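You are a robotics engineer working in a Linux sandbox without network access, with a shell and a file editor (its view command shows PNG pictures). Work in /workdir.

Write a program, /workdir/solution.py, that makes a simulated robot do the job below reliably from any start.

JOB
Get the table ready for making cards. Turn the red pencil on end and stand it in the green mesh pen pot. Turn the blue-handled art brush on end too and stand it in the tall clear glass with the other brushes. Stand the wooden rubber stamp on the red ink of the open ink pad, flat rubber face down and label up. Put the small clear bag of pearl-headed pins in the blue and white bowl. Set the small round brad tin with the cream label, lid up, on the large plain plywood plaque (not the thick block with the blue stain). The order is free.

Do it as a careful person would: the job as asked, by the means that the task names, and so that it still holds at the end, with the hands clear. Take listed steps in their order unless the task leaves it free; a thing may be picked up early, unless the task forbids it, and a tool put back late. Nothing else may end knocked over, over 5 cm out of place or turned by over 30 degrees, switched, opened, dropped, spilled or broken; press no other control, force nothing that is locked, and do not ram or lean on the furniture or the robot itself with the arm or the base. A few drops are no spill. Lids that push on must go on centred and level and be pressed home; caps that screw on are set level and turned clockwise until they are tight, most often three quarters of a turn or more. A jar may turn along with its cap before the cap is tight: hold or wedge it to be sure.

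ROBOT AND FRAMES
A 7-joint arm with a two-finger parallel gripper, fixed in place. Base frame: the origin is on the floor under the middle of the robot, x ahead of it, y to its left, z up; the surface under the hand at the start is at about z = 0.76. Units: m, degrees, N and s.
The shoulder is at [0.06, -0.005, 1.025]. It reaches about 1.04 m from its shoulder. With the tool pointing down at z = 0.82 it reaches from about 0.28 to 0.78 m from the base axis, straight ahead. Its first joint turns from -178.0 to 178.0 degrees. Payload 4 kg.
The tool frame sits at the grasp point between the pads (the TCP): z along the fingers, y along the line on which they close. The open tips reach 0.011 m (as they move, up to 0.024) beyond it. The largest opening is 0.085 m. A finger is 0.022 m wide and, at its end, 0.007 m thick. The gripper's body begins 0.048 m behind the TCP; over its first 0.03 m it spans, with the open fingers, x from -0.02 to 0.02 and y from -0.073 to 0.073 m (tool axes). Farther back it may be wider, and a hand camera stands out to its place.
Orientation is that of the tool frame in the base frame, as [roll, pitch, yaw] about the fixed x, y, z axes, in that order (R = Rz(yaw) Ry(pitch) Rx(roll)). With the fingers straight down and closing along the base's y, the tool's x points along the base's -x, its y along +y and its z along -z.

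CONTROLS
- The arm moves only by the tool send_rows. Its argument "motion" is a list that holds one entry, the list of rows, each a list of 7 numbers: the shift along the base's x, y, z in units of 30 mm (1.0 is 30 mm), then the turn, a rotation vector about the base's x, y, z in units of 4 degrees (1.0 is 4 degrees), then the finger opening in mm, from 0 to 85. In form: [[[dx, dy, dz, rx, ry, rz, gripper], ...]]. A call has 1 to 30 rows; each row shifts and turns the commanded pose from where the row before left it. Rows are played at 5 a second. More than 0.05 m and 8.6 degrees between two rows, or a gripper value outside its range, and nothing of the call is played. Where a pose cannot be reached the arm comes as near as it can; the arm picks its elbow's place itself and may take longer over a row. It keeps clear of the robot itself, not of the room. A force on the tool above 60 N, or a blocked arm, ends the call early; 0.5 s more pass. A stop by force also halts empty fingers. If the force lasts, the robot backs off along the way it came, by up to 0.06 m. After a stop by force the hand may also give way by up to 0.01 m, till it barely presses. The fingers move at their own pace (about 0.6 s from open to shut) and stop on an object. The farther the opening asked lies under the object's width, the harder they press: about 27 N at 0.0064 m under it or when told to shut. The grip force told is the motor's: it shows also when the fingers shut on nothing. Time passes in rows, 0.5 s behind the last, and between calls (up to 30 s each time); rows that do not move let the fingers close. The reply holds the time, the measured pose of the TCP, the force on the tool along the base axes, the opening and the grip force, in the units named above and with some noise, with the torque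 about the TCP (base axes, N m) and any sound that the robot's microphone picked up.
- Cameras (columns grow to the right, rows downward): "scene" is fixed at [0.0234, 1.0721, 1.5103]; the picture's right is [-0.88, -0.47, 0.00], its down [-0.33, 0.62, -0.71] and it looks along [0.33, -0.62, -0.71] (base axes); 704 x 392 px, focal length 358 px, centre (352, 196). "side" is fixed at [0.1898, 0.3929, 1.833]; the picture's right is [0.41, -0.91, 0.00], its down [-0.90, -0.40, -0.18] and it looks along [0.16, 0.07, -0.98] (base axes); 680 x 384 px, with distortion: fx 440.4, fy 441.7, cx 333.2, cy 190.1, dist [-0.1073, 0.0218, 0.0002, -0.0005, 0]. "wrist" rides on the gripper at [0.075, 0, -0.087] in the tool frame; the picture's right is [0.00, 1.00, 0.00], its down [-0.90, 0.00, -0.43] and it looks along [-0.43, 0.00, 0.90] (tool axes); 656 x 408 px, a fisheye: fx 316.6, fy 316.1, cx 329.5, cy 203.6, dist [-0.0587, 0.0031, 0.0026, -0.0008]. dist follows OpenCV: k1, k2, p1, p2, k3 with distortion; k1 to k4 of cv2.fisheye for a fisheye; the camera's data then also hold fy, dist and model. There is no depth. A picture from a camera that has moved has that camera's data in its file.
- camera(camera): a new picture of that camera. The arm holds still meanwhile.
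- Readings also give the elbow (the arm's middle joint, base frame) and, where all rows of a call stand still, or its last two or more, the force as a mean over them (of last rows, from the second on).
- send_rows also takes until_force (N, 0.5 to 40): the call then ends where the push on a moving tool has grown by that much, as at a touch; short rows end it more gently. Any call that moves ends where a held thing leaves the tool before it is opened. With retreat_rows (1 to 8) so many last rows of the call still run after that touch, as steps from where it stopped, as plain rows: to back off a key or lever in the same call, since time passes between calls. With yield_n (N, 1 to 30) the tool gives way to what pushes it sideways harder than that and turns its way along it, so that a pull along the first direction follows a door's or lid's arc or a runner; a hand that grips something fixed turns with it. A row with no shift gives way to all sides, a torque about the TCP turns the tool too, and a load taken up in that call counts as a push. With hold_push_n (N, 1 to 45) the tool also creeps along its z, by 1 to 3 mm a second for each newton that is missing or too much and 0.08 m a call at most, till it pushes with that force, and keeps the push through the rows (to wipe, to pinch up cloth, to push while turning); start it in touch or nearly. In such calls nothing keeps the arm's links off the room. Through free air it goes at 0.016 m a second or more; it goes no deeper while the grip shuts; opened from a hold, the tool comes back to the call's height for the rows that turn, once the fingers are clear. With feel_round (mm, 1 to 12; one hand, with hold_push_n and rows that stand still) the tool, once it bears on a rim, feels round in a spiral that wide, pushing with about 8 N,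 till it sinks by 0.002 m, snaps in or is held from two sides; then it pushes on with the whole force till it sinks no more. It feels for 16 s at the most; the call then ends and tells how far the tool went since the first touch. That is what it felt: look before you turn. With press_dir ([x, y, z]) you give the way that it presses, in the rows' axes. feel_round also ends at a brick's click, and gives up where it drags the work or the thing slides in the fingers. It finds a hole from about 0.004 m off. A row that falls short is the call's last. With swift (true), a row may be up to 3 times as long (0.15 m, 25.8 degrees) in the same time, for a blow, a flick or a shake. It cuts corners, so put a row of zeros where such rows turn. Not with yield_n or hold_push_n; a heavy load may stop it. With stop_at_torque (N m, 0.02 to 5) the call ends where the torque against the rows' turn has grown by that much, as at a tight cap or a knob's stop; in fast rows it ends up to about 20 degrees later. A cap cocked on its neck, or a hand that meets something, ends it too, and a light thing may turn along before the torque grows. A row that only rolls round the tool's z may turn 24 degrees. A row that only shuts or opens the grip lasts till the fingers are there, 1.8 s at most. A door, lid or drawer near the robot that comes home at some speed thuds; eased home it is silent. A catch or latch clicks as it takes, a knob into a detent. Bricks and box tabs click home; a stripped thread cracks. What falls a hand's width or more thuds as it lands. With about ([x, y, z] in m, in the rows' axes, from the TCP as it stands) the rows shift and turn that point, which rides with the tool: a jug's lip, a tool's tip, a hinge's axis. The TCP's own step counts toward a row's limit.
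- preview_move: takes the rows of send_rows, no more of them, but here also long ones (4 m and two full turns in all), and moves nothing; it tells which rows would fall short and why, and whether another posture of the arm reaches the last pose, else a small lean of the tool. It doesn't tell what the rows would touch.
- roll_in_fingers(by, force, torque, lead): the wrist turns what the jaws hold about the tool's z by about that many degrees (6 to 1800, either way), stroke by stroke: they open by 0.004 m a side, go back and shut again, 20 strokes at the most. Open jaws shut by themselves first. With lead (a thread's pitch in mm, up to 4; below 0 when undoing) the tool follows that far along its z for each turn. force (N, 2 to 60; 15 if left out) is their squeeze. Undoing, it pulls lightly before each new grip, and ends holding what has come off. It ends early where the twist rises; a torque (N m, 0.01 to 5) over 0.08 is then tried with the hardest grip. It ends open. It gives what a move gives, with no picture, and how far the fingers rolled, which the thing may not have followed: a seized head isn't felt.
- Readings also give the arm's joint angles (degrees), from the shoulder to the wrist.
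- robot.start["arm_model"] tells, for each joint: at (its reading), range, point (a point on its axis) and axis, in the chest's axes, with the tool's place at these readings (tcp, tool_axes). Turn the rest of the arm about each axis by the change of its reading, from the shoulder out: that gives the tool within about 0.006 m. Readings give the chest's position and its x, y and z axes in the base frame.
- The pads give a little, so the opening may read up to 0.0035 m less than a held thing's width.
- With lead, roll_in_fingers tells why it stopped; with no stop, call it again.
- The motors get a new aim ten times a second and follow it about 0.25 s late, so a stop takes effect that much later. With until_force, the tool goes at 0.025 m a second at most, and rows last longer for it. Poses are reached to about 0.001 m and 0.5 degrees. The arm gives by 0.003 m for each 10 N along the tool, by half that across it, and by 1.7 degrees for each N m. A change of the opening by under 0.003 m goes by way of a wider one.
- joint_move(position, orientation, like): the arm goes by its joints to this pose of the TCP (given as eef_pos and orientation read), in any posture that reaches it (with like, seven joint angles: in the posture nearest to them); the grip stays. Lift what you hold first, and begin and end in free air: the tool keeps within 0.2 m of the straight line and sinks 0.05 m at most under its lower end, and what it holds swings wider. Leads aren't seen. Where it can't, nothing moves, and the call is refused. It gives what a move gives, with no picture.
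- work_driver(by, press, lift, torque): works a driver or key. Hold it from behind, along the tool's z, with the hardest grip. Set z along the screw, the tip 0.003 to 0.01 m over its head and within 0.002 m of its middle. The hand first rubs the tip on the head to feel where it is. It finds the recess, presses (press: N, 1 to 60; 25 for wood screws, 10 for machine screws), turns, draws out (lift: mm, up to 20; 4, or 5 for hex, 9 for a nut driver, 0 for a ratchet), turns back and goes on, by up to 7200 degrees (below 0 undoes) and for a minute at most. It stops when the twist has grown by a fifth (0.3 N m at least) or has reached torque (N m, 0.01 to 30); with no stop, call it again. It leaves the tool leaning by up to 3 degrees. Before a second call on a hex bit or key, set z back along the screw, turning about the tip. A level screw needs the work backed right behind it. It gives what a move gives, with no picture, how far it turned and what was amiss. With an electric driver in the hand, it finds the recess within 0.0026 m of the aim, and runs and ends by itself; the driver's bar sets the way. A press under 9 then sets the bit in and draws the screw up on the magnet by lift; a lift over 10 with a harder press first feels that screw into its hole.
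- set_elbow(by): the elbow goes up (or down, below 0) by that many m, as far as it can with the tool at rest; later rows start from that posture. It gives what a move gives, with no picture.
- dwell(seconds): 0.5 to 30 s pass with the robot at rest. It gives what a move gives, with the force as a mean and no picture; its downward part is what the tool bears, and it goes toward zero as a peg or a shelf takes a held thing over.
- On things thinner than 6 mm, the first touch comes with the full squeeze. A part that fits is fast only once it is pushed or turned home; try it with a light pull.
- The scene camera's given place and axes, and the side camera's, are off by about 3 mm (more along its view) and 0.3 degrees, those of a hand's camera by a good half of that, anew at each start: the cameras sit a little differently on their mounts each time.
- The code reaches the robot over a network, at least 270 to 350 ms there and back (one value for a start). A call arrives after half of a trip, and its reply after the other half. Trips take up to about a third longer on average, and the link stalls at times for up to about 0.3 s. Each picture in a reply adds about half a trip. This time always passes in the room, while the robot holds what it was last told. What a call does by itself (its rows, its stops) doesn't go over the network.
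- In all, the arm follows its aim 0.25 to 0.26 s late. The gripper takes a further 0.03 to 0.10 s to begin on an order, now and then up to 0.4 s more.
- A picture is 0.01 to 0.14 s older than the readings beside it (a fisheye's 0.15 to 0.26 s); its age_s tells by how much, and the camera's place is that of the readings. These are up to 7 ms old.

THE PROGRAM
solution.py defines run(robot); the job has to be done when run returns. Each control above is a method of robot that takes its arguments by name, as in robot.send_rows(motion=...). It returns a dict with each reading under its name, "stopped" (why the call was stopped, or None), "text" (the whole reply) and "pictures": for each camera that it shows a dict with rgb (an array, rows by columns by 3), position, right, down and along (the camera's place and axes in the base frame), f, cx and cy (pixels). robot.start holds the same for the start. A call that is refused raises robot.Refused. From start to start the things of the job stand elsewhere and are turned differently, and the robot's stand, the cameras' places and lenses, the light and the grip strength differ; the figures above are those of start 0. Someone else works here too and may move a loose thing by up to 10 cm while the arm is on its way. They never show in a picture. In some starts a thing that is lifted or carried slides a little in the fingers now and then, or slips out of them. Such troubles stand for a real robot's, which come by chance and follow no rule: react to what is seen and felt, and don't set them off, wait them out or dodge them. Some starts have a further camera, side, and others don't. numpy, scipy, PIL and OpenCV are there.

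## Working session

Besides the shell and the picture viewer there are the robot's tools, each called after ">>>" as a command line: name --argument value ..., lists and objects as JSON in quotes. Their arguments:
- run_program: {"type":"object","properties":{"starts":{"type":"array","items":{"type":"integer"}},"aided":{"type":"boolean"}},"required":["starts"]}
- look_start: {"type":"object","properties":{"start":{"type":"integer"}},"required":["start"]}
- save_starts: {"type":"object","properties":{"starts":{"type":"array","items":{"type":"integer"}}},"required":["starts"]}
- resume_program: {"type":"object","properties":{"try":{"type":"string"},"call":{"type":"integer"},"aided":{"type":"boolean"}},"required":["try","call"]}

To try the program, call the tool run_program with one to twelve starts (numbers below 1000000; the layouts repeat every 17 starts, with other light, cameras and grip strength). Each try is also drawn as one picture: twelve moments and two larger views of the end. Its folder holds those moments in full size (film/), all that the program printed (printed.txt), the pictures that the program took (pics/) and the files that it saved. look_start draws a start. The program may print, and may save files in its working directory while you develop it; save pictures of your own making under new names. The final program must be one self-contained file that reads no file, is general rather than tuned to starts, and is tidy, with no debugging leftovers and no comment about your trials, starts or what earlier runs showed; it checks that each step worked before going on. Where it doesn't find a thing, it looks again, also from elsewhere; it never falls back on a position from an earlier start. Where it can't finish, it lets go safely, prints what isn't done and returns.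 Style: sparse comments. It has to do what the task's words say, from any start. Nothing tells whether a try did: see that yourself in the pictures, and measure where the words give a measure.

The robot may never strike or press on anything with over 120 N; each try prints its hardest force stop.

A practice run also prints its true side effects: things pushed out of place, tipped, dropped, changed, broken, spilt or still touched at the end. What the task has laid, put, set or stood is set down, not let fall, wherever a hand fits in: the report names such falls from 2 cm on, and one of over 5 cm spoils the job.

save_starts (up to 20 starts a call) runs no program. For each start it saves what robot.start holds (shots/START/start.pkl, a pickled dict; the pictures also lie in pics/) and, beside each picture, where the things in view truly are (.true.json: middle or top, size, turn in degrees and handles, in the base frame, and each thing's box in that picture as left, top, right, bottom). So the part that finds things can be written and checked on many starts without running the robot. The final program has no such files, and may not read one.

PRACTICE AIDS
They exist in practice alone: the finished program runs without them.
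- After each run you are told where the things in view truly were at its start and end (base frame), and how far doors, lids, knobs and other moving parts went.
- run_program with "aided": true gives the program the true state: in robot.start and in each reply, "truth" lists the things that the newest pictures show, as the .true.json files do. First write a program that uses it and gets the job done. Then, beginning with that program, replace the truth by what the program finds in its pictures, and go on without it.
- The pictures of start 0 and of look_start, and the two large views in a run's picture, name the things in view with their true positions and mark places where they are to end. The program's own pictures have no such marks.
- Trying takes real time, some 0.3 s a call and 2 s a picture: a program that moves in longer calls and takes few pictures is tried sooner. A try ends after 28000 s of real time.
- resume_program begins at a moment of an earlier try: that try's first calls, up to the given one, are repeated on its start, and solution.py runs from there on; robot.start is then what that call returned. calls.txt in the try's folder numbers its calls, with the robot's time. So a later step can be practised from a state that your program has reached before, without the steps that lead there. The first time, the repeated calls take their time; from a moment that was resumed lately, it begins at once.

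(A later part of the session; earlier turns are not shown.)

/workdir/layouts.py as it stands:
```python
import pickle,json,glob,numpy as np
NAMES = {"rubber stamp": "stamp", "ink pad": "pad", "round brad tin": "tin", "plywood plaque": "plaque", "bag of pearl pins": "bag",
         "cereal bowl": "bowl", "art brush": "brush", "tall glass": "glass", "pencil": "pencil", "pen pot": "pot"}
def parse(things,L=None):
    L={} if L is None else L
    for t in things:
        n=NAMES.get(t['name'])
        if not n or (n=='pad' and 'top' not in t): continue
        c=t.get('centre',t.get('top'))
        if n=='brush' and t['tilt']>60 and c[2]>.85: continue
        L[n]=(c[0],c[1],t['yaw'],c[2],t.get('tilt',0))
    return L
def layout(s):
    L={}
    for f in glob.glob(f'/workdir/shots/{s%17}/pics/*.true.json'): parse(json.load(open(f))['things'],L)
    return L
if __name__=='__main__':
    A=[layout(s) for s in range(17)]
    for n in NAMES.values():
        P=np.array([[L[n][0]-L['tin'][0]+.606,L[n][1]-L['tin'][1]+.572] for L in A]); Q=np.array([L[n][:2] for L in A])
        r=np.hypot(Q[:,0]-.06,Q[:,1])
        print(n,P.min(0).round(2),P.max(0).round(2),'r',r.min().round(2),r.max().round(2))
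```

```bash
cd /workdir && cat mock.py && cat ev.py data.py vis.py && ls runs && cat build.sh
```

```text
import os,sys,time,pickle,traceback,io,contextlib
import numpy as np
from layouts import layout
src=''.join(open('src/'+f).read() for f in ['a_geometry.py','b_view.py','c_things.py','c_eyes.py','d_pilot.py','e_plan.py','f_job.py'])+'\nimport sys\ndef dev_start(job): job.pilot.robot.job=job\n'
open('/tmp/mocksol.py','w').write(src); sys.path.insert(0,'/tmp'); import mocksol as S
from mocksol import *
np.set_printoptions(suppress=True,precision=3,linewidth=200)
def world(s):
    rng=np.random.default_rng(s); L=layout(s)
    W={n:Thing(n,np.array([v[0],v[1],TABLE]),v[2]) for n,v in L.items()}
    edge=W['tin'].at[0]-.415
    if s>=17:
        for n in W:
            if n=='tin': continue
            for k in range(200):
                t=replace(W[n],at=W[n].at+np.r_[rng.uniform(-.06,.06,2),0],yaw=rng.uniform(-180,180))
                o=cKDTree(np.vstack([W[m].points() for m in W if m!=n])[:,:2])
                if o.query(t.points()[:,:2])[0].min()>.02 and t.at[0]>edge+.02 and np.linalg.norm(t.at[:2]-SHOULDER[:2])<(.91 if n=='bowl' else .86): W[n]=t;break
    c=[]
    for a,r,l in ((50,.0212,3),(19,.0206,6),(95,.0204,5)):
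        d=np.sin(np.radians(l))*level(W['glass'].yaw+a)+np.cos(np.radians(l))*UP; m=r*level(W['glass'].yaw+(a if a!=95 else 132))+.126*UP
        c.append(line(m-.1125*d,m+.1125*d))
    W['glass'].contents=np.vstack(c)
    return W,edge
class MView:
    def __init__(s,pose): s.pose=pose; s.position=to_base(pose,CAMERA[None])[0]
    def behind(s,p): return s
class MEyes(S.Eyes):
    def look(s): s.robot.pics+=1; return MView(s.pilot.pose)
    def get(s,n):
        r=s.robot
        if n not in r.W or r.rng.random()<r.blind: return None
        return replace(r.W[n],at=r.W[n].at+np.r_[r.rng.normal(0,.001,2),0],contents=np.zeros((0,3)))
    def find(s,n,v):
        t=s.get(n)
        if t: s.keep(t)
        return t is not None
    def locate(s,n,v):
        t=s.get(n); return t if t and np.abs(t.at-s.things[n].at).max()<.13 else None
    def chart(s,v): s.unfit=1
    def bare(s,t):
        p=t.points(); return p[:,0].min()>s.robot.edge+.02 and p[:,0].max()<s.robot.edge+.4 and p[:,1].min()>-.2 and p[:,1].max()<.8
    def in_place(s,n,v):
        ok=n in s.robot.placed
        if ok and n in LENGTH: s.things.pop(n,None)
        return ok
S.Eyes=MEyes
S.regripped=lambda view,hold: hold
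S.brushes_in=lambda views,glass: CUR[0].W['glass'].contents
CUR=[None]
TROUBLE=float(os.environ.get('TROUBLE',0)); GW=[0]
class Robot:
    class Refused(Exception): pass
    def __init__(s,k):
        s.start=pickle.load(open(f'shots/{k%17}/start.pkl','rb')); s.W,s.edge=world(k); s.arm=Arm(s.start); s.q=np.radians(s.start['joint angles']); s.w=OPEN
        s.rng=np.random.default_rng(k); s.blind=TROUBLE*.08; s.placed=set(); s.held=None; s.events=[]; s.least=1; CUR[0]=s
        s.pics=0;s.t=0;s.calls=0;s.jumps=0;s.prev=0
        p,R,_,_=s.arm.forward(s.q[None]); s.p,s.R=p[0],R[0]
    def reply(s,stopped=None,ok=True):
        s.calls+=1;s.t+=.8
        return dict(text='' if ok else 'out of reach',eef_pos=s.p.copy(),orientation=Rotation.from_matrix(s.R).as_euler('xyz',degrees=True),grip_width=s.w,ft_force=[0,0,0],stopped=stopped,**{'joint angles':np.degrees(s.q)})
    def track(s,rows):
        p,R,q=s.p,s.R,s.q
        for r in rows:
            r=np.array(r); n=int(max(1,np.linalg.norm(r[:3])/1.7,np.linalg.norm(r[3:6])/2.2)+.99)
            for i in range(n):
                p2=p+r[:3]*.03/n; R2=Rotation.from_rotvec(r[3:6]*4/n,degrees=True).as_matrix()@R
                q2,room=s.arm.solve(pose_of(p2,R2)[None],q[None],6)
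                if room[0]==-1: q2,room=s.arm.solve(pose_of(p2,R2)[None],q2,15)
                if room[0]==-1: return p,R,q,False
                p,R,q=p2,R2,q2[0]
        return p,R,q,True
    def preview_move(s,motion):
        assert len(motion[0])<=30; s.t+=.3; s.prev+=1
        return dict(text='ok' if s.track(motion[0])[3] else 'would fall short')
    def send_rows(s,motion,until_force=None):
        rows=motion[0]; stopped=None; assert len(rows)<=30
        assert all(np.linalg.norm(r[:3])<1.67 and np.linalg.norm(r[3:6])<2.15 for r in rows),rows
        if until_force and np.linalg.norm(rows[0][:3])*.03<.00125 and len(rows)>4: rows=rows[:len(rows)//3]; stopped='the force on the tool changed'
        s.p,s.R,s.q,ok=s.track(rows); s.t+=.2*len(rows)
        w=rows[-1][6]/1000; pose=pose_of(s.p,s.R)
        if w==0 and s.w>0 and not s.held:
            s.w=0
            for n in PLACE:
                if n in s.W and np.linalg.norm(s.W[n].points()-s.p,axis=1).min()<.03:
                    s.w=GW[0]; s.held=Hold.taking(s.W.pop(n),pose,s.w); s.placed.discard(n); break
        elif w>0 or not s.held: s.w=w
        moving=np.abs(np.array(rows)[:,:3]).sum()>1
        slip=s.held and moving and s.rng.random()<TROUBLE*.06
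        if s.held and (w>0 or slip):
            p,M=s.held.frame(pose); n=s.held.name; s.held=None; T=s.W[PLACE[n]]
            if slip: s.w=0; stopped='the held thing left'; s.events.append('slip '+n)
            inside=np.linalg.norm((p-T.at)[:2])<.04
            if inside: s.placed.add(n)
            if not (inside and n in LENGTH): s.W[n]=Thing(n,np.r_[p[:2],TABLE+inside*FLOOR[T.name]],bearing(M[:,0]))
        if moving and s.rng.random()<TROUBLE*.03:
            n=min(s.W,key=lambda n:np.linalg.norm(s.W[n].at-s.p))
            if n not in s.placed and not any(PLACE[m]==n for m in s.placed):
                t=replace(s.W[n],at=s.W[n].at+.07*level(s.rng.uniform(0,360)))
                o=cKDTree(np.vstack([s.W[m].points() for m in s.W if m!=n])[:,:2])
                if o.query(t.points()[:,:2])[0].min()>.02 and t.at[0]>s.edge+.02: s.W[n]=t; s.events.append('move '+n)
        return s.reply(stopped,ok)
    def joint_move(s,position,orientation,like):
        R=Rotation.from_euler('xyz',orientation,degrees=True).as_matrix(); q,room=s.arm.solve(pose_of(position,R)[None],np.radians(like)[None])
        if room[0]==-1: raise s.Refused('no')
        s.p,s.R,s.q=np.array(position),R,q[0]; s.t+=4; s.jumps+=1; return s.reply()
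    def camera(s,camera): pass
take=S.Job.take
def tk(self,name,grip): GW[0]=grip.width; take(self,name,grip)
S.Job.take=tk
def one(k,verbose=False):
    r=Robot(k); out=io.StringIO(); t0=time.time()
    with contextlib.redirect_stdout(sys.stdout if verbose else out):
        try: S.run(r)
        except Exception: print('CRASH',traceback.format_exc().replace('\n',' / '))
    o=out.getvalue().splitlines()
    print(k,f't={r.t:.0f} calls={r.calls} pics={r.pics} jumps={r.jumps} cpu={time.time()-t0:.0f} placed={len(r.placed)}',[l.split()[1] for l in o if l.startswith('   shift')],[l.split()[1][:2]+l.split()[-2] for l in o if l.startswith('   grip')],r.events,[l[:600] for l in o if l[0]!=' ' and not l.startswith('All')],flush=True)
if __name__=='__main__':
    a=sys.argv[1:]
    if len(a)==1: one(int(a[0]),True)
    else:
        from multiprocessing import Pool
        Pool(2).map(one,range(int(a[0]),int(a[1])),1)
# truth changes over the logged views
import sys,json,numpy as np
from layouts import NAMES
np.set_printoptions(suppress=True,precision=3,linewidth=200)
for r in sys.argv[1:]:
    V=json.load(open(f'runs/{r}/views.json')); last={}; print(r)
    for i,v in enumerate(V):
        up=sorted([(*t['centre'],t['tilt'],t['yaw']) for t in v['truth'] if t['name']=='art brush' and t['tilt']>40 and t['centre'][2]<.9 and t['centre'][2]>.87])
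        cur={t['name']:np.r_[t.get('centre',t.get('top')),t.get('tilt',0),t.get('yaw',0)] for t in v['truth'] if t['name'] in NAMES and not(t['name']=='art brush' and t['tilt']>40) and not (t['name']=='ink pad' and 'top' not in t)}
        if len(up)>=3: cur['standing']=np.array(up)
        for n,c in cur.items():
            held=v['hold'] and v['hold']['name'] in n
            if n in last and not held:
                j,o=last[n]
                if o.shape!=c.shape or np.abs(o-c)[...,:3].max()>.003 or np.abs(o-c)[...,3].max()>3: print(f'  {j}->{i} t={v["time"]} {v["tag"]} {n}',o.tolist() if n!='standing' else '',c.tolist())
            if held: last.pop(n,None)
            else: last[n]=(i,c)
import json,glob,numpy as np,cv2,os
from layouts import NAMES,parse
def load(run):
    V=json.load(open(f'{run}/views.json')); out=[]
    files=sorted(glob.glob(f'{run}/pics/*_wrist.png'))[1:]
    assert len(files)==len(V),(run,len(files),len(V))
    for v,f in zip(V,files):
        v['file']=f; v['L']=parse(v['truth']); out.append(v)
    return out
def picture(v):
    return dict(v['pic'],rgb=cv2.imread(v['file'])[...,::-1].copy())
import sys,importlib,glob
from data import *
def build(files=('a_geometry.py','b_view.py','c_things.py')):
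    open('/tmp/vsol.py','w').write(''.join(open('/workdir/src/'+f).read() for f in files if os.path.exists('/workdir/src/'+f)))
    sys.path.insert(0,'/tmp'); return importlib.import_module('vsol')
S=build(('a_geometry.py','b_view.py','c_things.py','c_eyes.py'))
np.set_printoptions(suppress=True,precision=3,linewidth=220)
def hold_of(v):
    h=v.get('hold'); return h and S.Hold(h['name'],np.array(h['at']),np.array(h['matrix']),0)
def view(v,mask=True):
    w=S.View(picture(v),np.array(v['pose']),v['width']); h=hold_of(v)
    return w.behind(S.to_base(w.pose,h.place(S.SHAPE[h.name]))) if h and mask else w
def runs(): return sorted(glob.glob('/workdir/runs/01[01]_*'))
def grid(ims,cols):
    ims=[i if i.ndim==3 else np.dstack([i]*3) for i in ims]
    while len(ims)%cols: ims.append(ims[0]*0)
    return np.vstack([np.hstack(ims[i:i+cols]) for i in range(0,len(ims),cols)])
def save(name,im,sc=1):
    im=np.clip(im*255,0,255).astype(np.uint8)[...,::-1]
    cv2.imwrite('/workdir/v/'+name,cv2.resize(im,None,fx=sc,fy=sc,interpolation=cv2.INTER_AREA if sc<1 else cv2.INTER_NEAREST))
002_start0
003_start3
004_start0
005_start0
006_start15
006_start3
007_start1
007_start2
008_start1
009_start1
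010_start1
010_start20
010_start38
010_start56
011_start102
011_start108
011_start109
011_start110
011_start111
011_start112
011_start113
011_start114
011_start115
011_start116
011_start117
011_start118
012_start204
012_start207
012_start219
#!/bin/bash
# build.sh dev | final
cd /workdir
F="src/a_geometry.py src/b_view.py src/c_things.py src/c_eyes.py src/d_pilot.py src/e_plan.py src/f_job.py"
if [ "$1" = dev ]; then cat $F src/x_dev.py > solution.py; else cat $F | grep -v '# dev$' > solution.py; fi
python3 -c "import solution" && wc -l solution.py && date
```

```bash
cd /workdir && for s in 204 207 219; do echo == $s; cat runs/012_start$s/dev.txt | cut -c1-170; done
```

```text
== 204
[5]      find stamp ([0.514, 0.319, 0.76, 95.42], 1.0, 1.0, 0.94)
[5]      find pad ([0.747, 0.429, 0.76, 189.684], 1.0, 1.0, 0.85)
[5]      find plaque ([0.224, 0.772, 0.76, 171.258], 1.0, 1.0, 0.48)
[5]      find tin ([0.607, 0.577, 0.76, 0.0], 1.0, 1.0, 0.57)
[5]      find bag ([0.428, 0.629, 0.76, 256.664], 1.0, 1.0, 1.88)
[5]      find bowl ([0.378, 0.758, 0.76, 0.0], 1.0, 1.0, 0.23)
[5]      find pot ([0.458, 0.443, 0.76, 0.0], 1.0, 1.0, 0.65)
[5]      find glass ([0.625, 0.223, 0.76, 0.0], 1.0, 1.0, 0.31)
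[5]      find brush ([0.362, 0.281, 0.76, 52.56], 1.0, 1.0, 1.64)
[5]      find pencil ([0.323, 0.495, 0.76, 103.466], 1.0, 1.0, 1.87)
[6]      refresh stamp ([0.514, 0.318, 0.76, 95.42], 1.0, 1.0, 1.75, 1.3)
[6]    grip stamp [  0.514   0.322   0.793 275.42   22.      0.   ] 0.7 57.5
[7]      refresh stamp ([0.514, 0.315, 0.76, 95.566], 1.0, 1.0, 1.77, 2.9)
[8]      refresh stamp ([0.514, 0.315, 0.76, 95.566], 1.0, 1.0, 1.73, 0.7)
[9]      refresh stamp ([0.514, 0.315, 0.76, 95.566], 1.0, 1.0, 1.75, 0.8)
[9]      width stamp 0.0321 [-0.2 -0.7  0.3] tilt 21.9
[9] !!! stamp: a move was stopped (stopped in row 15: the held thing left the tool; the commanded pose is now the measured one)
[10]      watch stamp [0.7   0.405 0.76 ] [0.639 0.378 0.76 ]
[10]      refresh pad ([0.746, 0.426, 0.76, 190.014], 1.0, 1.0, 1.27, 3.0)
[10]      refresh stamp ([0.639, 0.378, 0.76, 148.193], 1.0, 1.0, 1.34, 0.0)
[10]      offsets stamp [0.1476 0.0611]
[12]      refresh pad ([0.746, 0.426, 0.76, 190.062], 1.0, 1.0, 1.16, 0.4)
[12]      refresh stamp ([0.638, 0.378, 0.76, 148.193], 1.0, 0.75, 1.38, 0.5)
[12]      offsets stamp [0.1482 0.0609]
[13]      refresh stamp ([0.64, 0.379, 0.76, 148.686], 1.0, 1.0, 1.72, 2.1)
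[13]    grip stamp [  0.636   0.381   0.793 328.686  22.      0.   ] 0.68 105.3
[14]      refresh stamp ([0.639, 0.376, 0.76, 148.686], 1.0, 1.0, 1.77, 2.6)
[15]      refresh stamp ([0.639, 0.377, 0.76, 148.686], 1.0, 1.0, 1.69, 0.8)
[16]      refresh stamp ([0.638, 0.376, 0.76, 148.85], 1.0, 1.0, 1.66, 0.7)
[16]      width stamp 0.0316 [ 0.1 -0.2 -0.7] tilt 22.3
[16]    way [ 0.743  0.425  0.808  9.911 22.3    0.3  ] 0.51 [ 50.  71.  67.  34. -58.  72.  -9.]
[17]      refresh pad ([0.747, 0.425, 0.76, 190.109], 0.9, 0.3, 1.7, 1.1)
[18]      refresh pad ([0.746, 0.426, 0.76, 189.731], 0.9, 0.31, 1.44, 0.9)
[18]      feel: stopped in row 7: the force on the tool changed by as much as was asked; the commanded pose now lies on the row's line, as far along as the tool got [ 0. 
[18]      landed stamp 0.00020419488155398735
[19]      refresh pad ([0.746, 0.427, 0.76, 189.92], 0.9, 0.43, 1.41, 1.1)
[20]      refresh pad ([0.746, 0.426, 0.76, 190.109], 1.0, 1.0, 1.22, 0.8)
[20]      refresh stamp ([0.748, 0.427, 0.774, -169.988], 1.0, 1.0, 1.76, 3.3)
[20]      offsets stamp [0.034 0.017]
[21]      refresh tin ([0.607, 0.575, 0.76, 0.0], 1.0, 1.0, 1.05, 1.8)
[21]    grip tin [ 0.606  0.574  0.784 46.43  22.     0.   ] 0.3 157.1
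[22]      refresh tin ([0.607, 0.574, 0.76, 0.0], 1.0, 1.0, 1.09, 1.0)
[23]      refresh tin ([0.606, 0.574, 0.76, 0.0], 1.0, 1.0, 0.89, 0.7)
[24]      refresh tin None
[24] !!! tin: the tin is not seen where it was
[25]      refresh tin ([0.607, 0.575, 0.76, 0.0], 1.0, 1.0, 1.02, 1.6)
[25]    grip tin [ 0.606  0.574  0.784 46.415 22.     0.   ] 0.3 178.7
[26]      refresh tin ([0.606, 0.575, 0.76, 0.0], 1.0, 1.0, 1.11, 0.7)
[27]      refresh tin ([0.606, 0.573, 0.76, 0.0], 1.0, 1.0, 0.87, 1.3)
[28]      refresh tin None
[28] !!! tin: the tin is not seen where it was
[29]      refresh tin ([0.607, 0.575, 0.76, 0.0], 1.0, 1.0, 1.03, 1.9)
[29]    grip tin [ 0.606  0.574  0.784 46.399 22.     0.   ] 0.3 199.0
[30]      refresh tin ([0.607, 0.574, 0.76, 0.0], 1.0, 1.0, 1.11, 1.1)
[31]      refresh tin ([0.606, 0.573, 0.76, 0.0], 1.0, 1.0, 0.86, 1.0)
[32]      refresh tin ([0.606, 0.573, 0.76, 0.0], 0.33, 1.0, 0.68, 0.4)
[32]      width tin 0.072 [-0.7 -0.5  0.5] tilt 21.9
[32]    way [ 0.225  0.773  0.794 62.997 21.9    0.1  ] 0.12 [ 97.  66.  55.  44. -50.  64.   2.]
[33]      refresh plaque ([0.228, 0.769, 0.76, 170.94], 0.56, 0.29, 0.84, 4.7)
[34]      refresh plaque ([0.228, 0.769, 0.76, 170.701], 0.83, 0.37, 0.84, 0.4)
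[34]      feel: stopped in row 10: the force on the tool changed by as much as was asked; the commanded pose now lies on the row's line, as far along as the tool got [-0.
[34]      landed tin -0.00029837466133619817
[35]      refresh plaque ([0.229, 0.769, 0.76, -8.74], 0.97, 0.39, 0.85, 0.9)
[36]      refresh plaque ([0.227, 0.77, 0.76, 171.337], 1.0, 0.72, 0.76, 2.5)
[36]      refresh tin ([0.227, 0.772, 0.769, 16.337], 0.65, 1.0, 0.34, 2.4)
[36]      offsets tin [0.0361 0.0377]
[37]      refresh bag ([0.429, 0.628, 0.76, 260.117], 1.0, 1.0, 2.7, 1.6)
[37]    grip bag [  0.44    0.626   0.792 350.117  22.      0.   ] 3.84 248.7
[38]      refresh bag ([0.432, 0.626, 0.76, 261.047], 1.0, 1.0, 2.62, 2.9)
[39]      refresh bag ([0.43, 0.626, 0.76, 263.469], 1.0, 1.0, 2.41, 1.8)
[40]      refresh bag ([0.427, 0.626, 0.76, 259.883], 1.0, 1.0, 2.3, 3.3)
[40]      width bag 0.0613 [ 0.2 -0.4  1.2] tilt 21.8
[40]    way [ 0.381  0.766  0.822 67.259 33.8    0.1  ] 1.88 [ 85.  62.  50.  54. -59.  49.  28.]
[41]      refresh bowl ([0.379, 0.759, 0.76, 0.0], 0.96, 0.4, 0.73, 1.2)
[42]      refresh bowl ([0.379, 0.758, 0.76, 0.0], 0.91, 0.41, 0.78, 0.3)
[42]      feel: stopped in row 9: the force on the tool changed by as much as was asked; the commanded pose now lies on the row's line, as far along as the tool got [0.00
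[42]      landed bag -0.0021714394090821543
[43]      refresh bowl ([0.378, 0.759, 0.76, 0.0], 1.0, 0.44, 0.68, 1.0)
[44]      refresh bowl ([0.378, 0.756, 0.76, 0.0], 1.0, 1.0, 0.34, 2.5)
[44]      filled 0.46
[47]      refresh glass ([0.626, 0.223, 0.76, 0.0], 0.98, 1.0, 0.5, 0.6)
[47]      heads [[-0.03, -0.009, 0.22], [-0.004, -0.037, 0.22], [-0.03, 0.006, 0.22]]
[48]      refresh brush ([0.366, 0.282, 0.76, 52.204], 1.0, 1.0, 2.41, 4.4)
[48]    shift brush inf [  0.366   0.282   0.76  112.204] 3.797065509076528
[49]      refresh brush ([0.365, 0.28, 0.76, 52.204], 1.0, 1.0, 2.76, 2.8)
[50]      refresh brush ([0.364, 0.28, 0.76, 52.153], 1.0, 1.0, 2.6, 0.6)
[50]      feel: stopped in row 8: the force on the tool changed by as much as was asked; the commanded pose now lies on the row's line, as far along as the tool got [-0.0
[51]      refresh brush ([0.364, 0.28, 0.76, 52.153], 1.0, 1.0, 2.53, 0.0)
[51]      width brush 0.0089 [-0.6 -0.3  3.1] tilt 0.1
[51]      feel: stopped in row 7: the force on the tool changed by as much as was asked; the commanded pose now lies on the row's line, as far along as the tool got [-0.0
[51]      landed brush 0.00010279988702488474
[52]      refresh brush ([0.366, 0.286, 0.76, 112.967], 1.0, 1.0, 2.65, 3.5)
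[52]    grip brush [  0.336   0.358   0.784 292.967  55.      0.   ] 3.89 373.1
[53]      refresh brush ([0.369, 0.281, 0.76, 112.662], 1.0, 1.0, 2.59, 6.1)
[54]      refresh brush ([0.368, 0.281, 0.76, 112.509], 1.0, 1.0, 2.61, 0.6)
[54]      feel: stopped in row 8: the force on the tool changed by as much as was asked; the commanded pose now lies on the row's line, as far along as the tool got [-0.0
[55]      refresh brush ([0.368, 0.281, 0.76, 113.324], 0.83, 1.0, 2.0, 0.8)
[55]      width brush 0.0071 [ 0.2 -1.1  0.2] tilt 55.2
[55]    way [   0.625    0.235    0.963 -175.187  -30.643    2.525] 3.79 [  90.   29.   99.   77.  -33.   71. -176.]
[56]      brush slide 0.0 -0.5 2.45 2.4
[56]      refresh glass ([0.619, 0.22, 0.76, 0.0], 1.0, 0.82, 0.62, 7.2)
[57]      brush slide 0.001 0.0 2.55 2.52
[57]      refresh glass ([0.619, 0.22, 0.76, 0.0], 0.5, 0.36, 0.86, 0.6)
[58]      brush slide -0.001 -3.5 2.71 1.86
[58]      refresh glass ([0.62, 0.22, 0.76, 0.0], 1.0, 0.88, 0.82, 1.3)
[59]      brush slide 0.0 -6.0 2.21 1.76
[59]      refresh glass ([0.621, 0.22, 0.76, 0.0], 1.0, 0.9, 0.81, 0.8)
[59]      feel: stopped in row 10: the force on the tool changed by as much as was asked; the commanded pose now lies on the row's line, as far along as the tool got [ 0.
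[59]      landed brush -0.0038452152688811525
[59]      TRUE SLIDE brush [ 0.0078 -0.0001 -0.0059] 76 0.0071
[60]      refresh glass ([0.623, 0.22, 0.76, 0.0], 1.0, 0.81, 0.73, 1.9)
[61]      refresh glass ([0.626, 0.223, 0.76, 0.0], 1.0, 1.0, 0.75, 4.5)
[61]      standing brush 0.66 [[-0.008, 0.01, 0.013], [0.032, 0.007, 0.234]]
[62]      refresh pencil ([0.325, 0.495, 0.76, 103.534], 1.0, 1.0, 2.54, 2.4)
[62]    grip pencil [  0.34    0.432   0.786 103.534  48.      0.   ] 0.64 444.6
[63]      refresh pencil ([0.323, 0.496, 0.76, 104.001], 1.0, 1.0, 2.25, 2.5)
[64]      refresh pencil ([0.323, 0.494, 0.76, 103.999], 1.0, 1.0, 2.01, 1.6)
[64]      feel: stopped in row 8: the force on the tool changed by as much as was asked; the commanded pose now lies on the row's line, as far along as the tool got [ 0.0
[65]      refresh pencil ([0.323, 0.494, 0.76, 105.266], 1.0, 1.0, 1.92, 0.5)
[65]      width pencil 0.0075 [0.2 0.8 0.1] tilt 48.1
[65]    way [   0.47     0.452    0.914 -139.324  -36.169   -1.754] 0.08 [ 24.  12. -33. 112.  42.  20. 133.]
[66]      pencil slide -0.004 2.0 2.79 2.41
[66]      refresh pot ([0.455, 0.436, 0.76, 0.0], 1.0, 0.89, 1.23, 7.6)
[67]      pencil slide 0.0 0.0 2.82 2.82
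[67]      refresh pot ([0.455, 0.436, 0.76, 0.0], 0.5, 0.55, 1.82, 0.3)
[68]      pencil slide 0.0 0.0 2.83 2.83
[68]      refresh pot ([0.456, 0.436, 0.76, 0.0], 0.5, 0.61, 1.8, 0.4)
[69]      pencil slide 0.0 0.0 2.84 2.84
[69]      refresh pot ([0.455, 0.436, 0.76, 0.0], 1.0, 0.91, 1.17, 0.4)
[69]      feel: stopped in row 7: the force on the tool changed by as much as was asked; the commanded pose now lies on the row's line, as far along as the tool got [ 0.0
[69]      landed pencil 0.0011812130846410307
[70]      refresh pot ([0.457, 0.438, 0.76, 0.0], 1.0, 0.89, 0.8, 2.6)
[71]      refresh pot ([0.46, 0.442, 0.76, 0.0], 1.0, 1.0, 1.45, 5.1)
[71]      standing pencil 0.96 [[-0.01, 0.02, 0.004], [-0.014, 0.0, 0.175]]
[72]      refresh pot ([0.459, 0.442, 0.76, 0.0], 1.0, 1.0, 1.5, 0.3)
[72]      standing pencil 0.93 [[-0.01, 0.02, 0.004], [-0.014, 0.005, 0.175]]
[73]      refresh glass ([0.626, 0.223, 0.76, 0.0], 1.0, 1.0, 0.74, 0.0)
[73]      standing brush 0.82 [[0.01, 0.016, 0.013], [0.026, 0.003, 0.237]]
[74]      refresh bowl ([0.379, 0.756, 0.76, 0.0], 1.0, 1.0, 0.33, 0.5)
[74]      filled 0.43
[75]      refresh plaque ([0.227, 0.77, 0.76, 171.337], 1.0, 0.72, 0.77, 0.0)
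[75]      refresh tin ([0.227, 0.772, 0.769, 16.337], 0.75, 1.0, 0.32, 0.4)
[75]      offsets tin [0.0361 0.038 ]
[76]      refresh pad ([0.746, 0.427, 0.76, 190.062], 1.0, 0.94, 1.18, 0.5)
[76]      refresh stamp ([0.748, 0.428, 0.774, -170.48], 1.0, 1.0, 1.76, 0.3)
[76]      offsets stamp [0.0343 0.017 ]
[76] !!! All five things are in their places.
== 207
[5]      find stamp ([0.586, -0.083, 0.76, 145.42], 1.0, 1.0, 0.77)
[5]      find pad ([0.806, 0.071, 0.76, 180.644], 1.0, 1.0, 0.96)
[5]      find plaque ([0.46, 0.409, 0.76, 58.066], 1.0, 1.0, 0.35)
[5]      find tin ([0.703, 0.221, 0.76, 0.0], 1.0, 1.0, 0.39)
[5]      find bag ([0.438, 0.274, 0.76, 174.937], 1.0, 1.0, 2.08)
[5]      find bowl ([0.419, 0.63, 0.76, 0.0], 0.49, 1.0, 0.2)
[5]      find pot ([0.678, -0.043, 0.76, 0.0], 1.0, 1.0, 0.61)
[5]      find glass ([0.802, -0.105, 0.76, 0.0], 1.0, 1.0, 0.31)
[5]      find brush ([0.504, 0.015, 0.76, 341.389], 0.83, 1.0, 1.82)
[5]      find pencil ([0.296, -0.147, 0.76, 99.0], 1.0, 1.0, 2.49)
[6]      refresh stamp ([0.586, -0.085, 0.76, 145.73], 1.0, 1.0, 1.39, 2.0)
[6]    grip stamp [  0.581  -0.082   0.793 325.73   30.      0.   ] 0.56 56.5
[7]      refresh stamp ([0.587, -0.085, 0.76, 145.73], 1.0, 1.0, 1.32, 1.4)
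[8]      refresh stamp ([0.587, -0.086, 0.76, 145.566], 1.0, 1.0, 1.19, 0.8)
[9]      refresh stamp ([0.588, -0.086, 0.76, 144.58], 1.0, 1.0, 1.15, 0.9)
[9]      width stamp 0.0319 [ 1.1 -0.4  0.3] tilt 30.1
[9]    way [ 0.8    0.071  0.808  1.663 30.1   -0.1  ] 0.16 [ 32.  55.  54.  76. -63.  44.  36.]
[10]      refresh pad ([0.808, 0.072, 0.76, 180.691], 0.44, 0.23, 1.88, 2.7)
[11]      refresh pad ([0.808, 0.072, 0.76, 180.833], 0.5, 0.24, 1.65, 1.0)
[11]      feel: stopped in row 8: the force on the tool changed by as much as was asked; the commanded pose now lies on the row's line, as far along as the tool got [ 0.0
[11]      landed stamp -0.0001974518035636752
[12]      refresh pad ([0.807, 0.072, 0.76, 180.644], 0.9, 0.43, 1.7, 0.8)
[13]      refresh pad ([0.807, 0.072, 0.76, 180.691], 1.0, 1.0, 1.66, 0.4)
[13]      refresh stamp ([0.806, 0.072, 0.774, 1.807], 1.0, 1.0, 1.55, 2.6)
[13]      offsets stamp [0.0329 0.0171]
[14]      refresh tin ([0.703, 0.223, 0.76, 0.0], 1.0, 1.0, 0.57, 1.7)
[14]    grip tin [ 0.702  0.222  0.783 19.098 15.     0.   ] 0.0 104.3
[15]      refresh tin ([0.705, 0.224, 0.76, 0.0], 0.91, 1.0, 0.66, 2.2)
[16]      refresh tin ([0.704, 0.224, 0.76, 0.0], 1.0, 1.0, 0.48, 1.4)
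[17]      refresh tin ([0.704, 0.223, 0.76, 0.0], 0.9, 1.0, 0.39, 0.3)
[17]      width tin 0.0719 [-0.4  0.  -0.3] tilt 15.1
[17]    way [ 0.461  0.41   0.794 45.609 15.1   -0.4  ] 0.0 [ 76.  43.  50.  95. -47.  48.  38.]
[18]      refresh plaque ([0.458, 0.408, 0.76, 57.589], 1.0, 0.4, 0.77, 2.0)
[19]      refresh plaque ([0.458, 0.407, 0.76, 58.701], 1.0, 0.37, 0.75, 0.4)
[19]      feel: stopped in row 6: the force on the tool changed by as much as was asked; the commanded pose now lies on the row's line, as far along as the tool got [-0.0
[19]      landed tin 0.001607241920808078
[20]      refresh plaque ([0.459, 0.408, 0.76, 59.258], 1.0, 0.42, 0.69, 0.5)
[21]      refresh plaque ([0.459, 0.408, 0.76, 57.827], 1.0, 0.73, 0.52, 0.5)
[21]      refresh tin None
[23]      refresh plaque ([0.458, 0.41, 0.76, 57.827], 1.0, 0.79, 0.54, 1.8)
[23]      refresh tin ([0.457, 0.411, 0.769, 0.0], 1.0, 1.0, 0.63, 3.2)
[23]      offsets tin [0.0362 0.037 ]
[24]      refresh bag ([0.438, 0.274, 0.76, 175.469], 1.0, 1.0, 2.57, 0.0)
[24]    grip bag [  0.437   0.263   0.791 265.469  15.      0.   ] 1.98 156.7
[25]      refresh bag ([0.44, 0.274, 0.76, 178.523], 1.0, 1.0, 2.38, 2.2)
[26]      refresh bag ([0.44, 0.276, 0.76, 176.531], 1.0, 1.0, 2.32, 1.9)
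[27]      refresh bag ([0.439, 0.274, 0.76, 180.383], 1.0, 1.0, 2.21, 1.8)
[27]      width bag 0.0623 [ 0.1 -0.2  0.2] tilt 14.9
[27]    way [ 0.422  0.634  0.819 60.325 26.9    0.1  ] 2.04 [ 88.  58.  63.  73. -68.  56.  39.]
[28]      refresh bowl ([0.419, 0.63, 0.76, 0.0], 0.96, 0.42, 0.7, 0.4)
[29]      refresh bowl ([0.419, 0.629, 0.76, 0.0], 1.0, 0.64, 0.62, 0.8)
[29]      feel: stopped in row 7: the force on the tool changed by as much as was asked; the commanded pose now lies on the row's line, as far along as the tool got [ 0.0
[29]      landed bag -0.00023350643453756703
[30]      refresh bowl ([0.418, 0.629, 0.76, 0.0], 1.0, 0.47, 0.81, 0.9)
[31]      refresh bowl ([0.418, 0.63, 0.76, 0.0], 1.0, 1.0, 0.47, 1.3)
[31]      filled 0.37
< truncated lines 206-271 >
....682, -0.046, 0.76, 0.0], 0.5, 0.58, 1.48, 0.5)
[70]      pencil slide 0.001 0.0 2.81 2.79
[70]      refresh pot ([0.682, -0.046, 0.76, 0.0], 0.57, 0.64, 1.45, 0.1)
[71]      pencil slide -0.001 0.0 2.8 2.79
[71]      refresh pot ([0.683, -0.046, 0.76, 0.0], 1.0, 0.92, 0.92, 1.1)
[71]      feel: stopped in row 6: the force on the tool changed by as much as was asked; the commanded pose now lies on the row's line, as far along as the tool got [ 0. 
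[71]      landed pencil 0.0009644428099494506
[72]      refresh pot ([0.684, -0.045, 0.76, 0.0], 1.0, 0.89, 0.94, 0.1)
[73]      refresh pot ([0.679, -0.044, 0.76, 0.0], 1.0, 1.0, 1.54, 4.5)
[73]      standing pencil 0.54 [[0.032, -0.01, 0.004], [0.034, -0.003, 0.176]]
[74]      refresh pot ([0.679, -0.043, 0.76, 0.0], 1.0, 1.0, 1.48, 0.3)
[74]      standing pencil 0.56 [[0.032, -0.01, 0.004], [0.034, -0.003, 0.176]]
[75]      refresh glass ([0.803, -0.106, 0.76, 0.0], 1.0, 1.0, 0.42, 1.2)
[75]      standing brush 0.33 [[0.004, -0.014, 0.013], [-0.024, -0.022, 0.236]]
[77]      refresh glass ([0.805, -0.106, 0.76, 0.0], 1.0, 1.0, 0.4, 1.3)
[77]      standing brush 0.5 [[-0.002, -0.014, 0.013], [-0.02, -0.022, 0.237]]
[78]      refresh bowl ([0.418, 0.63, 0.76, 0.0], 1.0, 1.0, 0.37, 0.3)
[78]      filled 0.36
[79]      refresh plaque ([0.458, 0.409, 0.76, 58.622], 1.0, 0.73, 0.5, 0.9)
[79]      refresh tin None
[81]      refresh plaque ([0.458, 0.409, 0.76, 58.225], 1.0, 0.78, 0.55, 0.5)
[81]      refresh tin ([0.457, 0.41, 0.769, 0.0], 1.0, 1.0, 0.63, 0.6)
[81]      offsets tin [0.036  0.0369]
[82]      refresh pad ([0.807, 0.072, 0.76, 180.833], 1.0, 1.0, 1.66, 0.3)
[82]      refresh stamp ([0.806, 0.072, 0.774, 1.807], 1.0, 1.0, 1.54, 0.3)
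[82]      offsets stamp [0.0328 0.017 ]
[82] !!! All five things are in their places.
== 219
[5]      find stamp ([0.66, 0.079, 0.76, 84.927], 1.0, 1.0, 1.1)
[5]      find pad ([0.836, 0.131, 0.76, 346.931], 1.0, 1.0, 0.8)
[5]      find plaque ([0.484, 0.184, 0.76, 175.364], 1.0, 1.0, 0.61)
[5]      find tin ([0.709, 0.322, 0.76, 0.0], 1.0, 1.0, 0.67)
[5]      find bag ([0.484, 0.469, 0.76, 104.266], 1.0, 1.0, 2.46)
[5]      find bowl ([0.413, 0.709, 0.76, 0.0], 1.0, 1.0, 0.39)
[5]      find pot ([0.621, 0.176, 0.76, 0.0], 1.0, 1.0, 0.76)
[5]      find glass ([0.707, -0.041, 0.76, 0.0], 1.0, 1.0, 0.52)
[5]      find brush ([0.527, 0.007, 0.76, 95.44], 1.0, 1.0, 2.11)
[5]      find pencil ([0.451, 0.346, 0.76, 219.733], 1.0, 1.0, 1.96)
[6]      refresh stamp ([0.66, 0.077, 0.76, 84.927], 1.0, 1.0, 1.72, 1.9)
[6]    shift stamp 3.1324052543217427 [ 0.66   0.077  0.76  54.927] 2.7270264260701627
[7]      refresh stamp ([0.659, 0.081, 0.76, 84.434], 1.0, 1.0, 1.68, 3.8)
[8]      refresh stamp ([0.659, 0.08, 0.76, 84.434], 0.81, 1.0, 1.52, 1.0)
[9]      refresh stamp ([0.659, 0.082, 0.76, 84.434], 1.0, 1.0, 1.48, 1.3)
[9]      width stamp 0.0319 [-0.2 -0.9  0.5] tilt 8.3
[9]      feel: stopped in row 8: the force on the tool changed by as much as was asked; the commanded pose now lies on the row's line, as far along as the tool got [0.000
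[9]      landed stamp -0.00020099785545846238
[10]      refresh stamp ([0.662, 0.074, 0.76, 54.927], 1.0, 1.0, 1.7, 4.3)
[10]    grip stamp [ 0.657  0.067  0.791 54.927 46.     0.   ] 3.31 108.7
[11]      refresh stamp ([0.662, 0.074, 0.76, 54.927], 1.0, 1.0, 1.73, 1.1)
[12]      refresh stamp ([0.662, 0.075, 0.76, 54.927], 1.0, 1.0, 1.72, 0.5)
[13]      refresh stamp ([0.661, 0.075, 0.76, 54.927], 1.0, 1.0, 1.73, 0.4)
[13]      width stamp 0.0319 [-0.4 -0.4  0.1] tilt 46.1
[13]    way [  0.829   0.133   0.805 -13.296  46.1     0.1  ] 0.36 [ 44.  59.  49.  80. -48.  16.   1.]
[14]      refresh pad None
[14] !!! stamp: the pad is not seen where it was
[15]      refresh pad ([0.835, 0.13, 0.76, 347.167], 1.0, 0.64, 1.43, 1.5)
[15]    way [  0.828   0.131   0.805 -13.06   46.1     0.1  ] 0.35 [ 44.  58.  49.  81. -47.  16.   1.]
[16]      refresh pad None
[16] !!! stamp: the pad is not seen where it was
[17]      refresh pad ([0.835, 0.129, 0.76, 347.12], 1.0, 0.64, 1.46, 0.8)
[17]    way [  0.828   0.131   0.805 -13.107  46.1     0.1  ] 0.34 [ 44.  58.  49.  80. -46.  17.   0.]
[18]      refresh pad None
[19]      refresh pad ([0.832, 0.131, 0.76, 347.546], 0.42, 0.18, 1.26, 3.8)
[19]      feel: stopped in row 9: the force on the tool changed by as much as was asked; the commanded pose now lies on the row's line, as far along as the tool got [0.00
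[19]      landed stamp 1.2112467739910926e-06
[20]      refresh pad ([0.835, 0.13, 0.76, 347.404], 0.77, 0.5, 1.0, 3.4)
[21]      refresh pad ([0.835, 0.129, 0.76, 347.356], 1.0, 1.0, 1.29, 0.6)
[21]      refresh stamp ([0.835, 0.13, 0.774, 166.387], 1.0, 1.0, 1.76, 2.7)
[21]      offsets stamp [0.0316 0.0174]
[22]      refresh tin ([0.709, 0.321, 0.76, 0.0], 1.0, 1.0, 0.93, 1.0)
[22]    grip tin [ 0.708  0.32   0.783 26.289 15.     0.   ] 0.0 186.2
[23]      refresh tin ([0.71, 0.32, 0.76, 0.0], 1.0, 1.0, 1.06, 0.5)
[24]      refresh tin ([0.709, 0.321, 0.76, 0.0], 1.0, 1.0, 1.03, 0.7)
[25]      refresh tin ([0.709, 0.321, 0.76, 0.0], 1.0, 1.0, 0.88, 0.4)
[25]      width tin 0.0721 [-0.4 -0.5  0. ] tilt 15.3
[25]    way [ 0.484  0.184  0.792 23.473 15.3   -0.2  ] 0.0 [ 48.  26.  33. 116. -30.  30.  29.]
[26]      refresh plaque ([0.485, 0.182, 0.76, 175.682], 1.0, 0.4, 0.94, 2.7)
[27]      refresh plaque ([0.485, 0.181, 0.76, 175.444], 1.0, 0.37, 0.94, 1.0)
[27]      feel: stopped in row 6: the force on the tool changed by as much as was asked; the commanded pose now lies on the row's line, as far along as the tool got [0.00
[27]      landed tin 9.981585338358911e-05
[28]      refresh plaque ([0.485, 0.182, 0.76, 175.364], 1.0, 0.43, 0.92, 1.7)
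[29]      refresh plaque ([0.485, 0.182, 0.76, 175.364], 1.0, 0.71, 0.88, 0.9)
[29]      refresh tin ([0.487, 0.18, 0.769, 0.0], 1.0, 1.0, 0.54, 1.6)
[29]      offsets tin [0.0376 0.0376]
[30]      refresh bag ([0.484, 0.467, 0.76, 107.055], 1.0, 1.0, 2.82, 1.9)
[30]    grip bag [  0.472   0.463   0.79  197.055   8.      0.   ] 2.0 235.1
[31]      refresh bag ([0.48, 0.466, 0.76, 108.516], 1.0, 1.0, 2.48, 3.9)
[32]      refresh bag ([0.397, 0.419, 0.76, 106.023], 1.0, 0.84, 2.77, 95.8)
[32] !!! bag: things have been moved
[33]      refresh bag ([0.404, 0.421, 0.76, 110.141], 1.0, 1.0, 2.79, 7.3)
[33]    grip bag [  0.393   0.417   0.791 200.141  15.      0.   ] 1.98 258.0
[34]      refresh bag ([0.4, 0.42, 0.76, 110.539], 1.0, 1.0, 2.63, 4.1)
[35]      refresh bag ([0.4, 0.42, 0.76, 111.336], 1.0, 1.0, 2.46, 0.7)
[36]      refresh bag ([0.403, 0.42, 0.76, 108.383], 1.0, 1.0, 2.22, 2.7)
[36]      width bag 0.0619 [-0.5 -0.3  2.4] tilt 15.2
[36]    way [ 0.417  0.717  0.82  63.535 27.2    0.   ] 1.88 [ 70.  56.  17.  51. -20.  48.  10.]
[37]      refresh bowl ([0.414, 0.709, 0.76, 0.0], 1.0, 0.43, 0.94, 1.1)
[38]      refresh bowl ([0.414, 0.709, 0.76, 0.0], 1.0, 0.51, 0.81, 0.3)
[38]      feel: stopped in row 12: the force on the tool changed by as much as was asked; the commanded pose now lies on the row's line, as far along as the tool got [-0.
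[38]      landed bag -0.004873651345462471
[39]      refresh bowl ([0.414, 0.708, 0.76, 0.0], 1.0, 0.44, 0.94, 1.0)
[40]      refresh bowl ([0.414, 0.707, 0.76, 0.0], 1.0, 1.0, 0.59, 1.6)
[40]      filled 0.4
[43]      refresh glass ([0.707, -0.041, 0.76, 0.0], 1.0, 1.0, 0.54, 0.3)
[43]      heads [[0.03, -0.032, 0.221], [0.036, -0.025, 0.221], [-0.044, 0.008, 0.221], [0.024, -0.026, 0.22]]
[44]      refresh brush ([0.527, 0.007, 0.76, 95.44], 1.0, 1.0, 2.77, 0.7)
[44]    grip brush [  0.52    0.083   0.785 275.44   52.      0.   ] 3.23 327.4
[45]      refresh brush ([0.524, 0.003, 0.76, 96.0], 1.0, 1.0, 2.64, 5.0)
[46]      refresh brush ([0.524, 0.004, 0.76, 95.847], 1.0, 1.0, 2.65, 0.8)
[46]      feel: stopped in row 8: the force on the tool changed by as much as was asked; the commanded pose now lies on the row's line, as far along as the tool got [0.00
[47]      refresh brush ([0.523, 0.004, 0.76, 96.56], 1.0, 1.0, 2.34, 0.8)
[47]      width brush 0.0073 [ 0.   0.  -0.2] tilt 52.0
[47] !!! DBG 20 [  0.6663   0.0306   1.2181 122.065  -37.9991  -0.4571] [  0.6581   0.029    1.2178 122.4    -38.1     -0.1   ] time_s: 367.8
eef_pos: [0.6581, 0.029, 1.2178]
orientation: [179.9, 38.1, 122.4]
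ft_force: [0.2, 0.4, 0.6]
moment: [-0.04, -0.02, -0.01]
grip_width: 0.0073
grasp_force: 23.3
joint angles: [175.3, -46.3, 97.2, 43.9, 95.7, 117.6, 97.3]
elbow: [0.3594, -0.0136, 1.32]
out of reach, approached as far as the arm can: row 19 (row 19: joint 1, 6 at its end (1 is at the shoulder); short by 0.008 m and 0.0 degrees)
joints allow a turn about the tool's z of: [270.0, -70.0]
chest position: [0.0002, 0.0, 1.0248]
chest axes: [[1.0, 0.0, 0.0], [0.0, 1.0, 0.0], [0.0, 0.0, 1.0]]
[47]    way [   0.697   -0.025    0.961 -162.942  -35.01     4.751] 1.83 [125. -55.  56.  74.  73.  91. 158.]
[48]      brush slide 0.002 -0.5 2.75 2.33
[48]      refresh glass ([0.701, -0.04, 0.76, 0.0], 1.0, 0.61, 0.64, 5.8)
[49]      brush slide -0.001 0.0 2.87 2.79
[49]      refresh glass None
[49] !!! brush: the glass is not seen where it was
[49]      swing 2
[52]      refresh glass ([0.707, -0.042, 0.76, 0.0], 1.0, 1.0, 0.63, 5.6)
[52]      heads [[0.037, -0.026, 0.221], [0.03, -0.032, 0.221], [0.04, -0.035, 0.221], [0.023, -0.029, 0.22], [0.03, -0.023, 0.22], [-0.044, 0.009, 0.221]]
[52]    way [  0.704  -0.005   0.959 125.521 -40.536   4.89 ] 1.21 [ 18.  34.  -8.  39.  42.  97. 108.]
[53]      brush slide 0.001 -1.0 2.2 1.98
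[53]      refresh glass ([0.705, -0.037, 0.76, 0.0], 1.0, 0.81, 0.73, 5.3)
[54]      brush slide 0.0 0.5 2.28 2.2
[54]      refresh glass ([0.704, -0.036, 0.76, 0.0], 0.5, 0.32, 0.64, 1.3)
[55]      brush slide 0.0 -0.5 2.31 2.29
[55]      refresh glass ([0.704, -0.036, 0.76, 0.0], 1.0, 0.71, 0.8, 0.8)
[56]      brush slide 0.0 0.0 2.32 2.32
[56]      refresh glass ([0.704, -0.036, 0.76, 0.0], 1.0, 0.81, 0.74, 0.4)
[56]      feel: stopped in row 8: the force on the tool changed by as much as was asked; the commanded pose now lies on the row's line, as far along as the tool got [-0.0
[56]      landed brush -0.0006985319228178799
[57]      refresh glass ([0.704, -0.035, 0.76, 0.0], 1.0, 0.81, 0.52, 1.6)
[58]      refresh glass ([0.707, -0.042, 0.76, 0.0], 1.0, 1.0, 0.73, 7.8)
[58]      standing brush 0.68 [[0.016, 0.01, 0.013], [-0.007, 0.031, 0.236]]
[59]      refresh pencil ([0.452, 0.345, 0.76, 218.4], 1.0, 1.0, 2.05, 2.2)
[59]    shift pencil inf [  0.452   0.345   0.76  188.4  ] 0.8396789199544296
[60]      refresh pencil ([0.447, 0.346, 0.76, 219.933], 1.0, 1.0, 2.51, 4.9)
[61]      refresh pencil ([0.447, 0.345, 0.76, 218.467], 1.0, 1.0, 2.47, 1.2)
[61]      feel: stopped in row 8: the force on the tool changed by as much as was asked; the commanded pose now lies on the row's line, as far along as the tool got [-0.0
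[62]      refresh pencil ([0.447, 0.345, 0.76, 218.667], 1.0, 1.0, 2.3, 0.4)
[62]      width pencil 0.0076 [ 0.4  0.  -0.2] tilt 0.1
[62]      feel: stopped in row 8: the force on the tool changed by as much as was asked; the commanded pose now lies on the row's line, as far along as the tool got [ 0.0
[62]      landed pencil -0.00010661632447495073
[63]      refresh pencil ([0.457, 0.344, 0.76, 190.266], 1.0, 1.0, 2.51, 4.2)
[63]    grip pencil [ 0.393  0.333  0.786 10.266 48.     0.   ] 1.11 504.8
[64]      refresh pencil ([0.462, 0.344, 0.76, 189.999], 1.0, 1.0, 2.5, 5.4)
[65]      refresh pencil ([0.473, 0.345, 0.76, 9.533], 0.97, 1.0, 2.26, 11.1)
[65] !!! pencil: things have been moved
[66]      refresh pencil ([0.456, 0.345, 0.76, 190.399], 1.0, 1.0, 2.53, 16.7)
[67]      refresh pencil ([0.457, 0.344, 0.76, -169.867], 1.0, 1.0, 2.5, 0.8)
[67]    grip pencil [ 0.393  0.333  0.786 10.133 48.     0.   ] 1.09 526.7
[68]      refresh pencil ([0.462, 0.343, 0.76, 189.999], 1.0, 1.0, 2.64, 4.7)
[69]      refresh pencil ([0.473, 0.345, 0.76, 9.266], 1.0, 1.0, 2.33, 11.6)
[69] !!! pencil: things have been moved
[70]      refresh pencil ([0.456, 0.344, 0.76, 190.266], 1.0, 1.0, 2.52, 16.8)
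[71]      refresh pencil ([0.457, 0.344, 0.76, 190.199], 1.0, 1.0, 2.52, 0.5)
[71]    grip pencil [ 0.393  0.333  0.786 10.199 48.     0.   ] 1.1 546.0
[72]      refresh pencil ([0.463, 0.344, 0.76, -169.801], 1.0, 1.0, 2.53, 5.9)
[73]      refresh pencil ([0.473, 0.346, 0.76, 9.266], 1.0, 1.0, 2.33, 10.1)
[73] !!! pencil: things have been moved
[74]      refresh pencil ([0.456, 0.344, 0.76, 190.266], 1.0, 1.0, 2.5, 16.8)
[75]      refresh pencil ([0.457, 0.344, 0.76, 190.199], 1.0, 1.0, 2.5, 1.0)
[75]    grip pencil [ 0.393  0.333  0.786 10.199 48.     0.   ] 1.1 565.8
[76]      refresh pencil ([0.462, 0.344, 0.76, 190.066], 1.0, 1.0, 2.6, 5.3)
[77]      refresh pencil ([0.457, 0.342, 0.76, 188.467], 1.0, 1.0, 2.25, 5.4)
[77]      feel: stopped in row 8: the force on the tool changed by as much as was asked; the commanded pose now lies on the row's line, as far along as the tool got [0.00
[78]      refresh pencil ([0.462, 0.343, 0.76, 192.666], 1.0, 1.0, 2.12, 4.9)
[78]      width pencil 0.008 [ 0.2 -0.3  1. ] tilt 48.1
[78]    way [   0.637    0.176    0.916 -170.691  -36.142   -3.163] 0.08 [  77.   55.  113.  116.  -87.   73. -118.]
[78]      TRUE SLIDE pencil [-0.0053 -0.0002 -0.0057] 90 0.008
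[79]      pencil slide 0.008 2.0 2.77 1.35
[79]      refresh pot ([0.615, 0.176, 0.76, 0.0], 1.0, 0.89, 1.26, 6.3)
[80]      pencil slide 0.0 0.0 2.86 2.86
[80]      refresh pot ([0.615, 0.176, 0.76, 0.0], 0.5, 0.56, 1.79, 0.5)
[81]      pencil slide 0.0 -0.5 2.86 2.85
[81]      refresh pot ([0.614, 0.176, 0.76, 0.0], 0.5, 0.59, 1.78, 0.2)
[82]      pencil slide 0.0 0.0 2.88 2.88
[82]      refresh pot ([0.614, 0.176, 0.76, 0.0], 1.0, 0.91, 1.0, 0.6)
[82]      feel: stopped in row 8: the force on the tool changed by as much as was asked; the commanded pose now lies on the row's line, as far along as the tool got [ 0.0
[82]      landed pencil 0.0003422845479311709
[83]      refresh pot ([0.616, 0.176, 0.76, 0.0], 1.0, 0.89, 1.03, 2.0)
[84]      refresh pot ([0.621, 0.175, 0.76, 0.0], 1.0, 1.0, 1.68, 5.7)
[84]      standing pencil 1.0 [[-0.004, 0.014, 0.004], [-0.013, 0.005, 0.176]]
[85]      refresh pot ([0.621, 0.175, 0.76, 0.0], 1.0, 1.0, 1.74, 0.3)
[85]      standing pencil 0.97 [[-0.01, 0.032, 0.004], [-0.003, -0.019, 0.168]]
[86]      refresh glass ([0.707, -0.041, 0.76, 0.0], 1.0, 1.0, 0.74, 0.5)
[86]      standing brush 0.64 [[0.01, 0.016, 0.013], [-0.003, 0.027, 0.237]]
[87]      refresh bowl ([0.413, 0.707, 0.76, 0.0], 1.0, 1.0, 0.52, 0.4)
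[87]      filled 0.42
[88]      refresh plaque ([0.485, 0.182, 0.76, 175.603], 1.0, 0.71, 0.88, 0.3)
[88]      refresh tin ([0.487, 0.18, 0.769, 0.0], 1.0, 1.0, 0.58, 0.1)
[88]      offsets tin [0.0377 0.0378]
[89]      refresh pad ([0.835, 0.13, 0.76, 347.546], 1.0, 1.0, 1.38, 0.6)
[89]      refresh stamp ([0.834, 0.13, 0.774, -13.468], 1.0, 1.0, 1.75, 0.6)
[89]      offsets stamp [0.0317 0.0172]
[89] !!! All five things are in their places.
```

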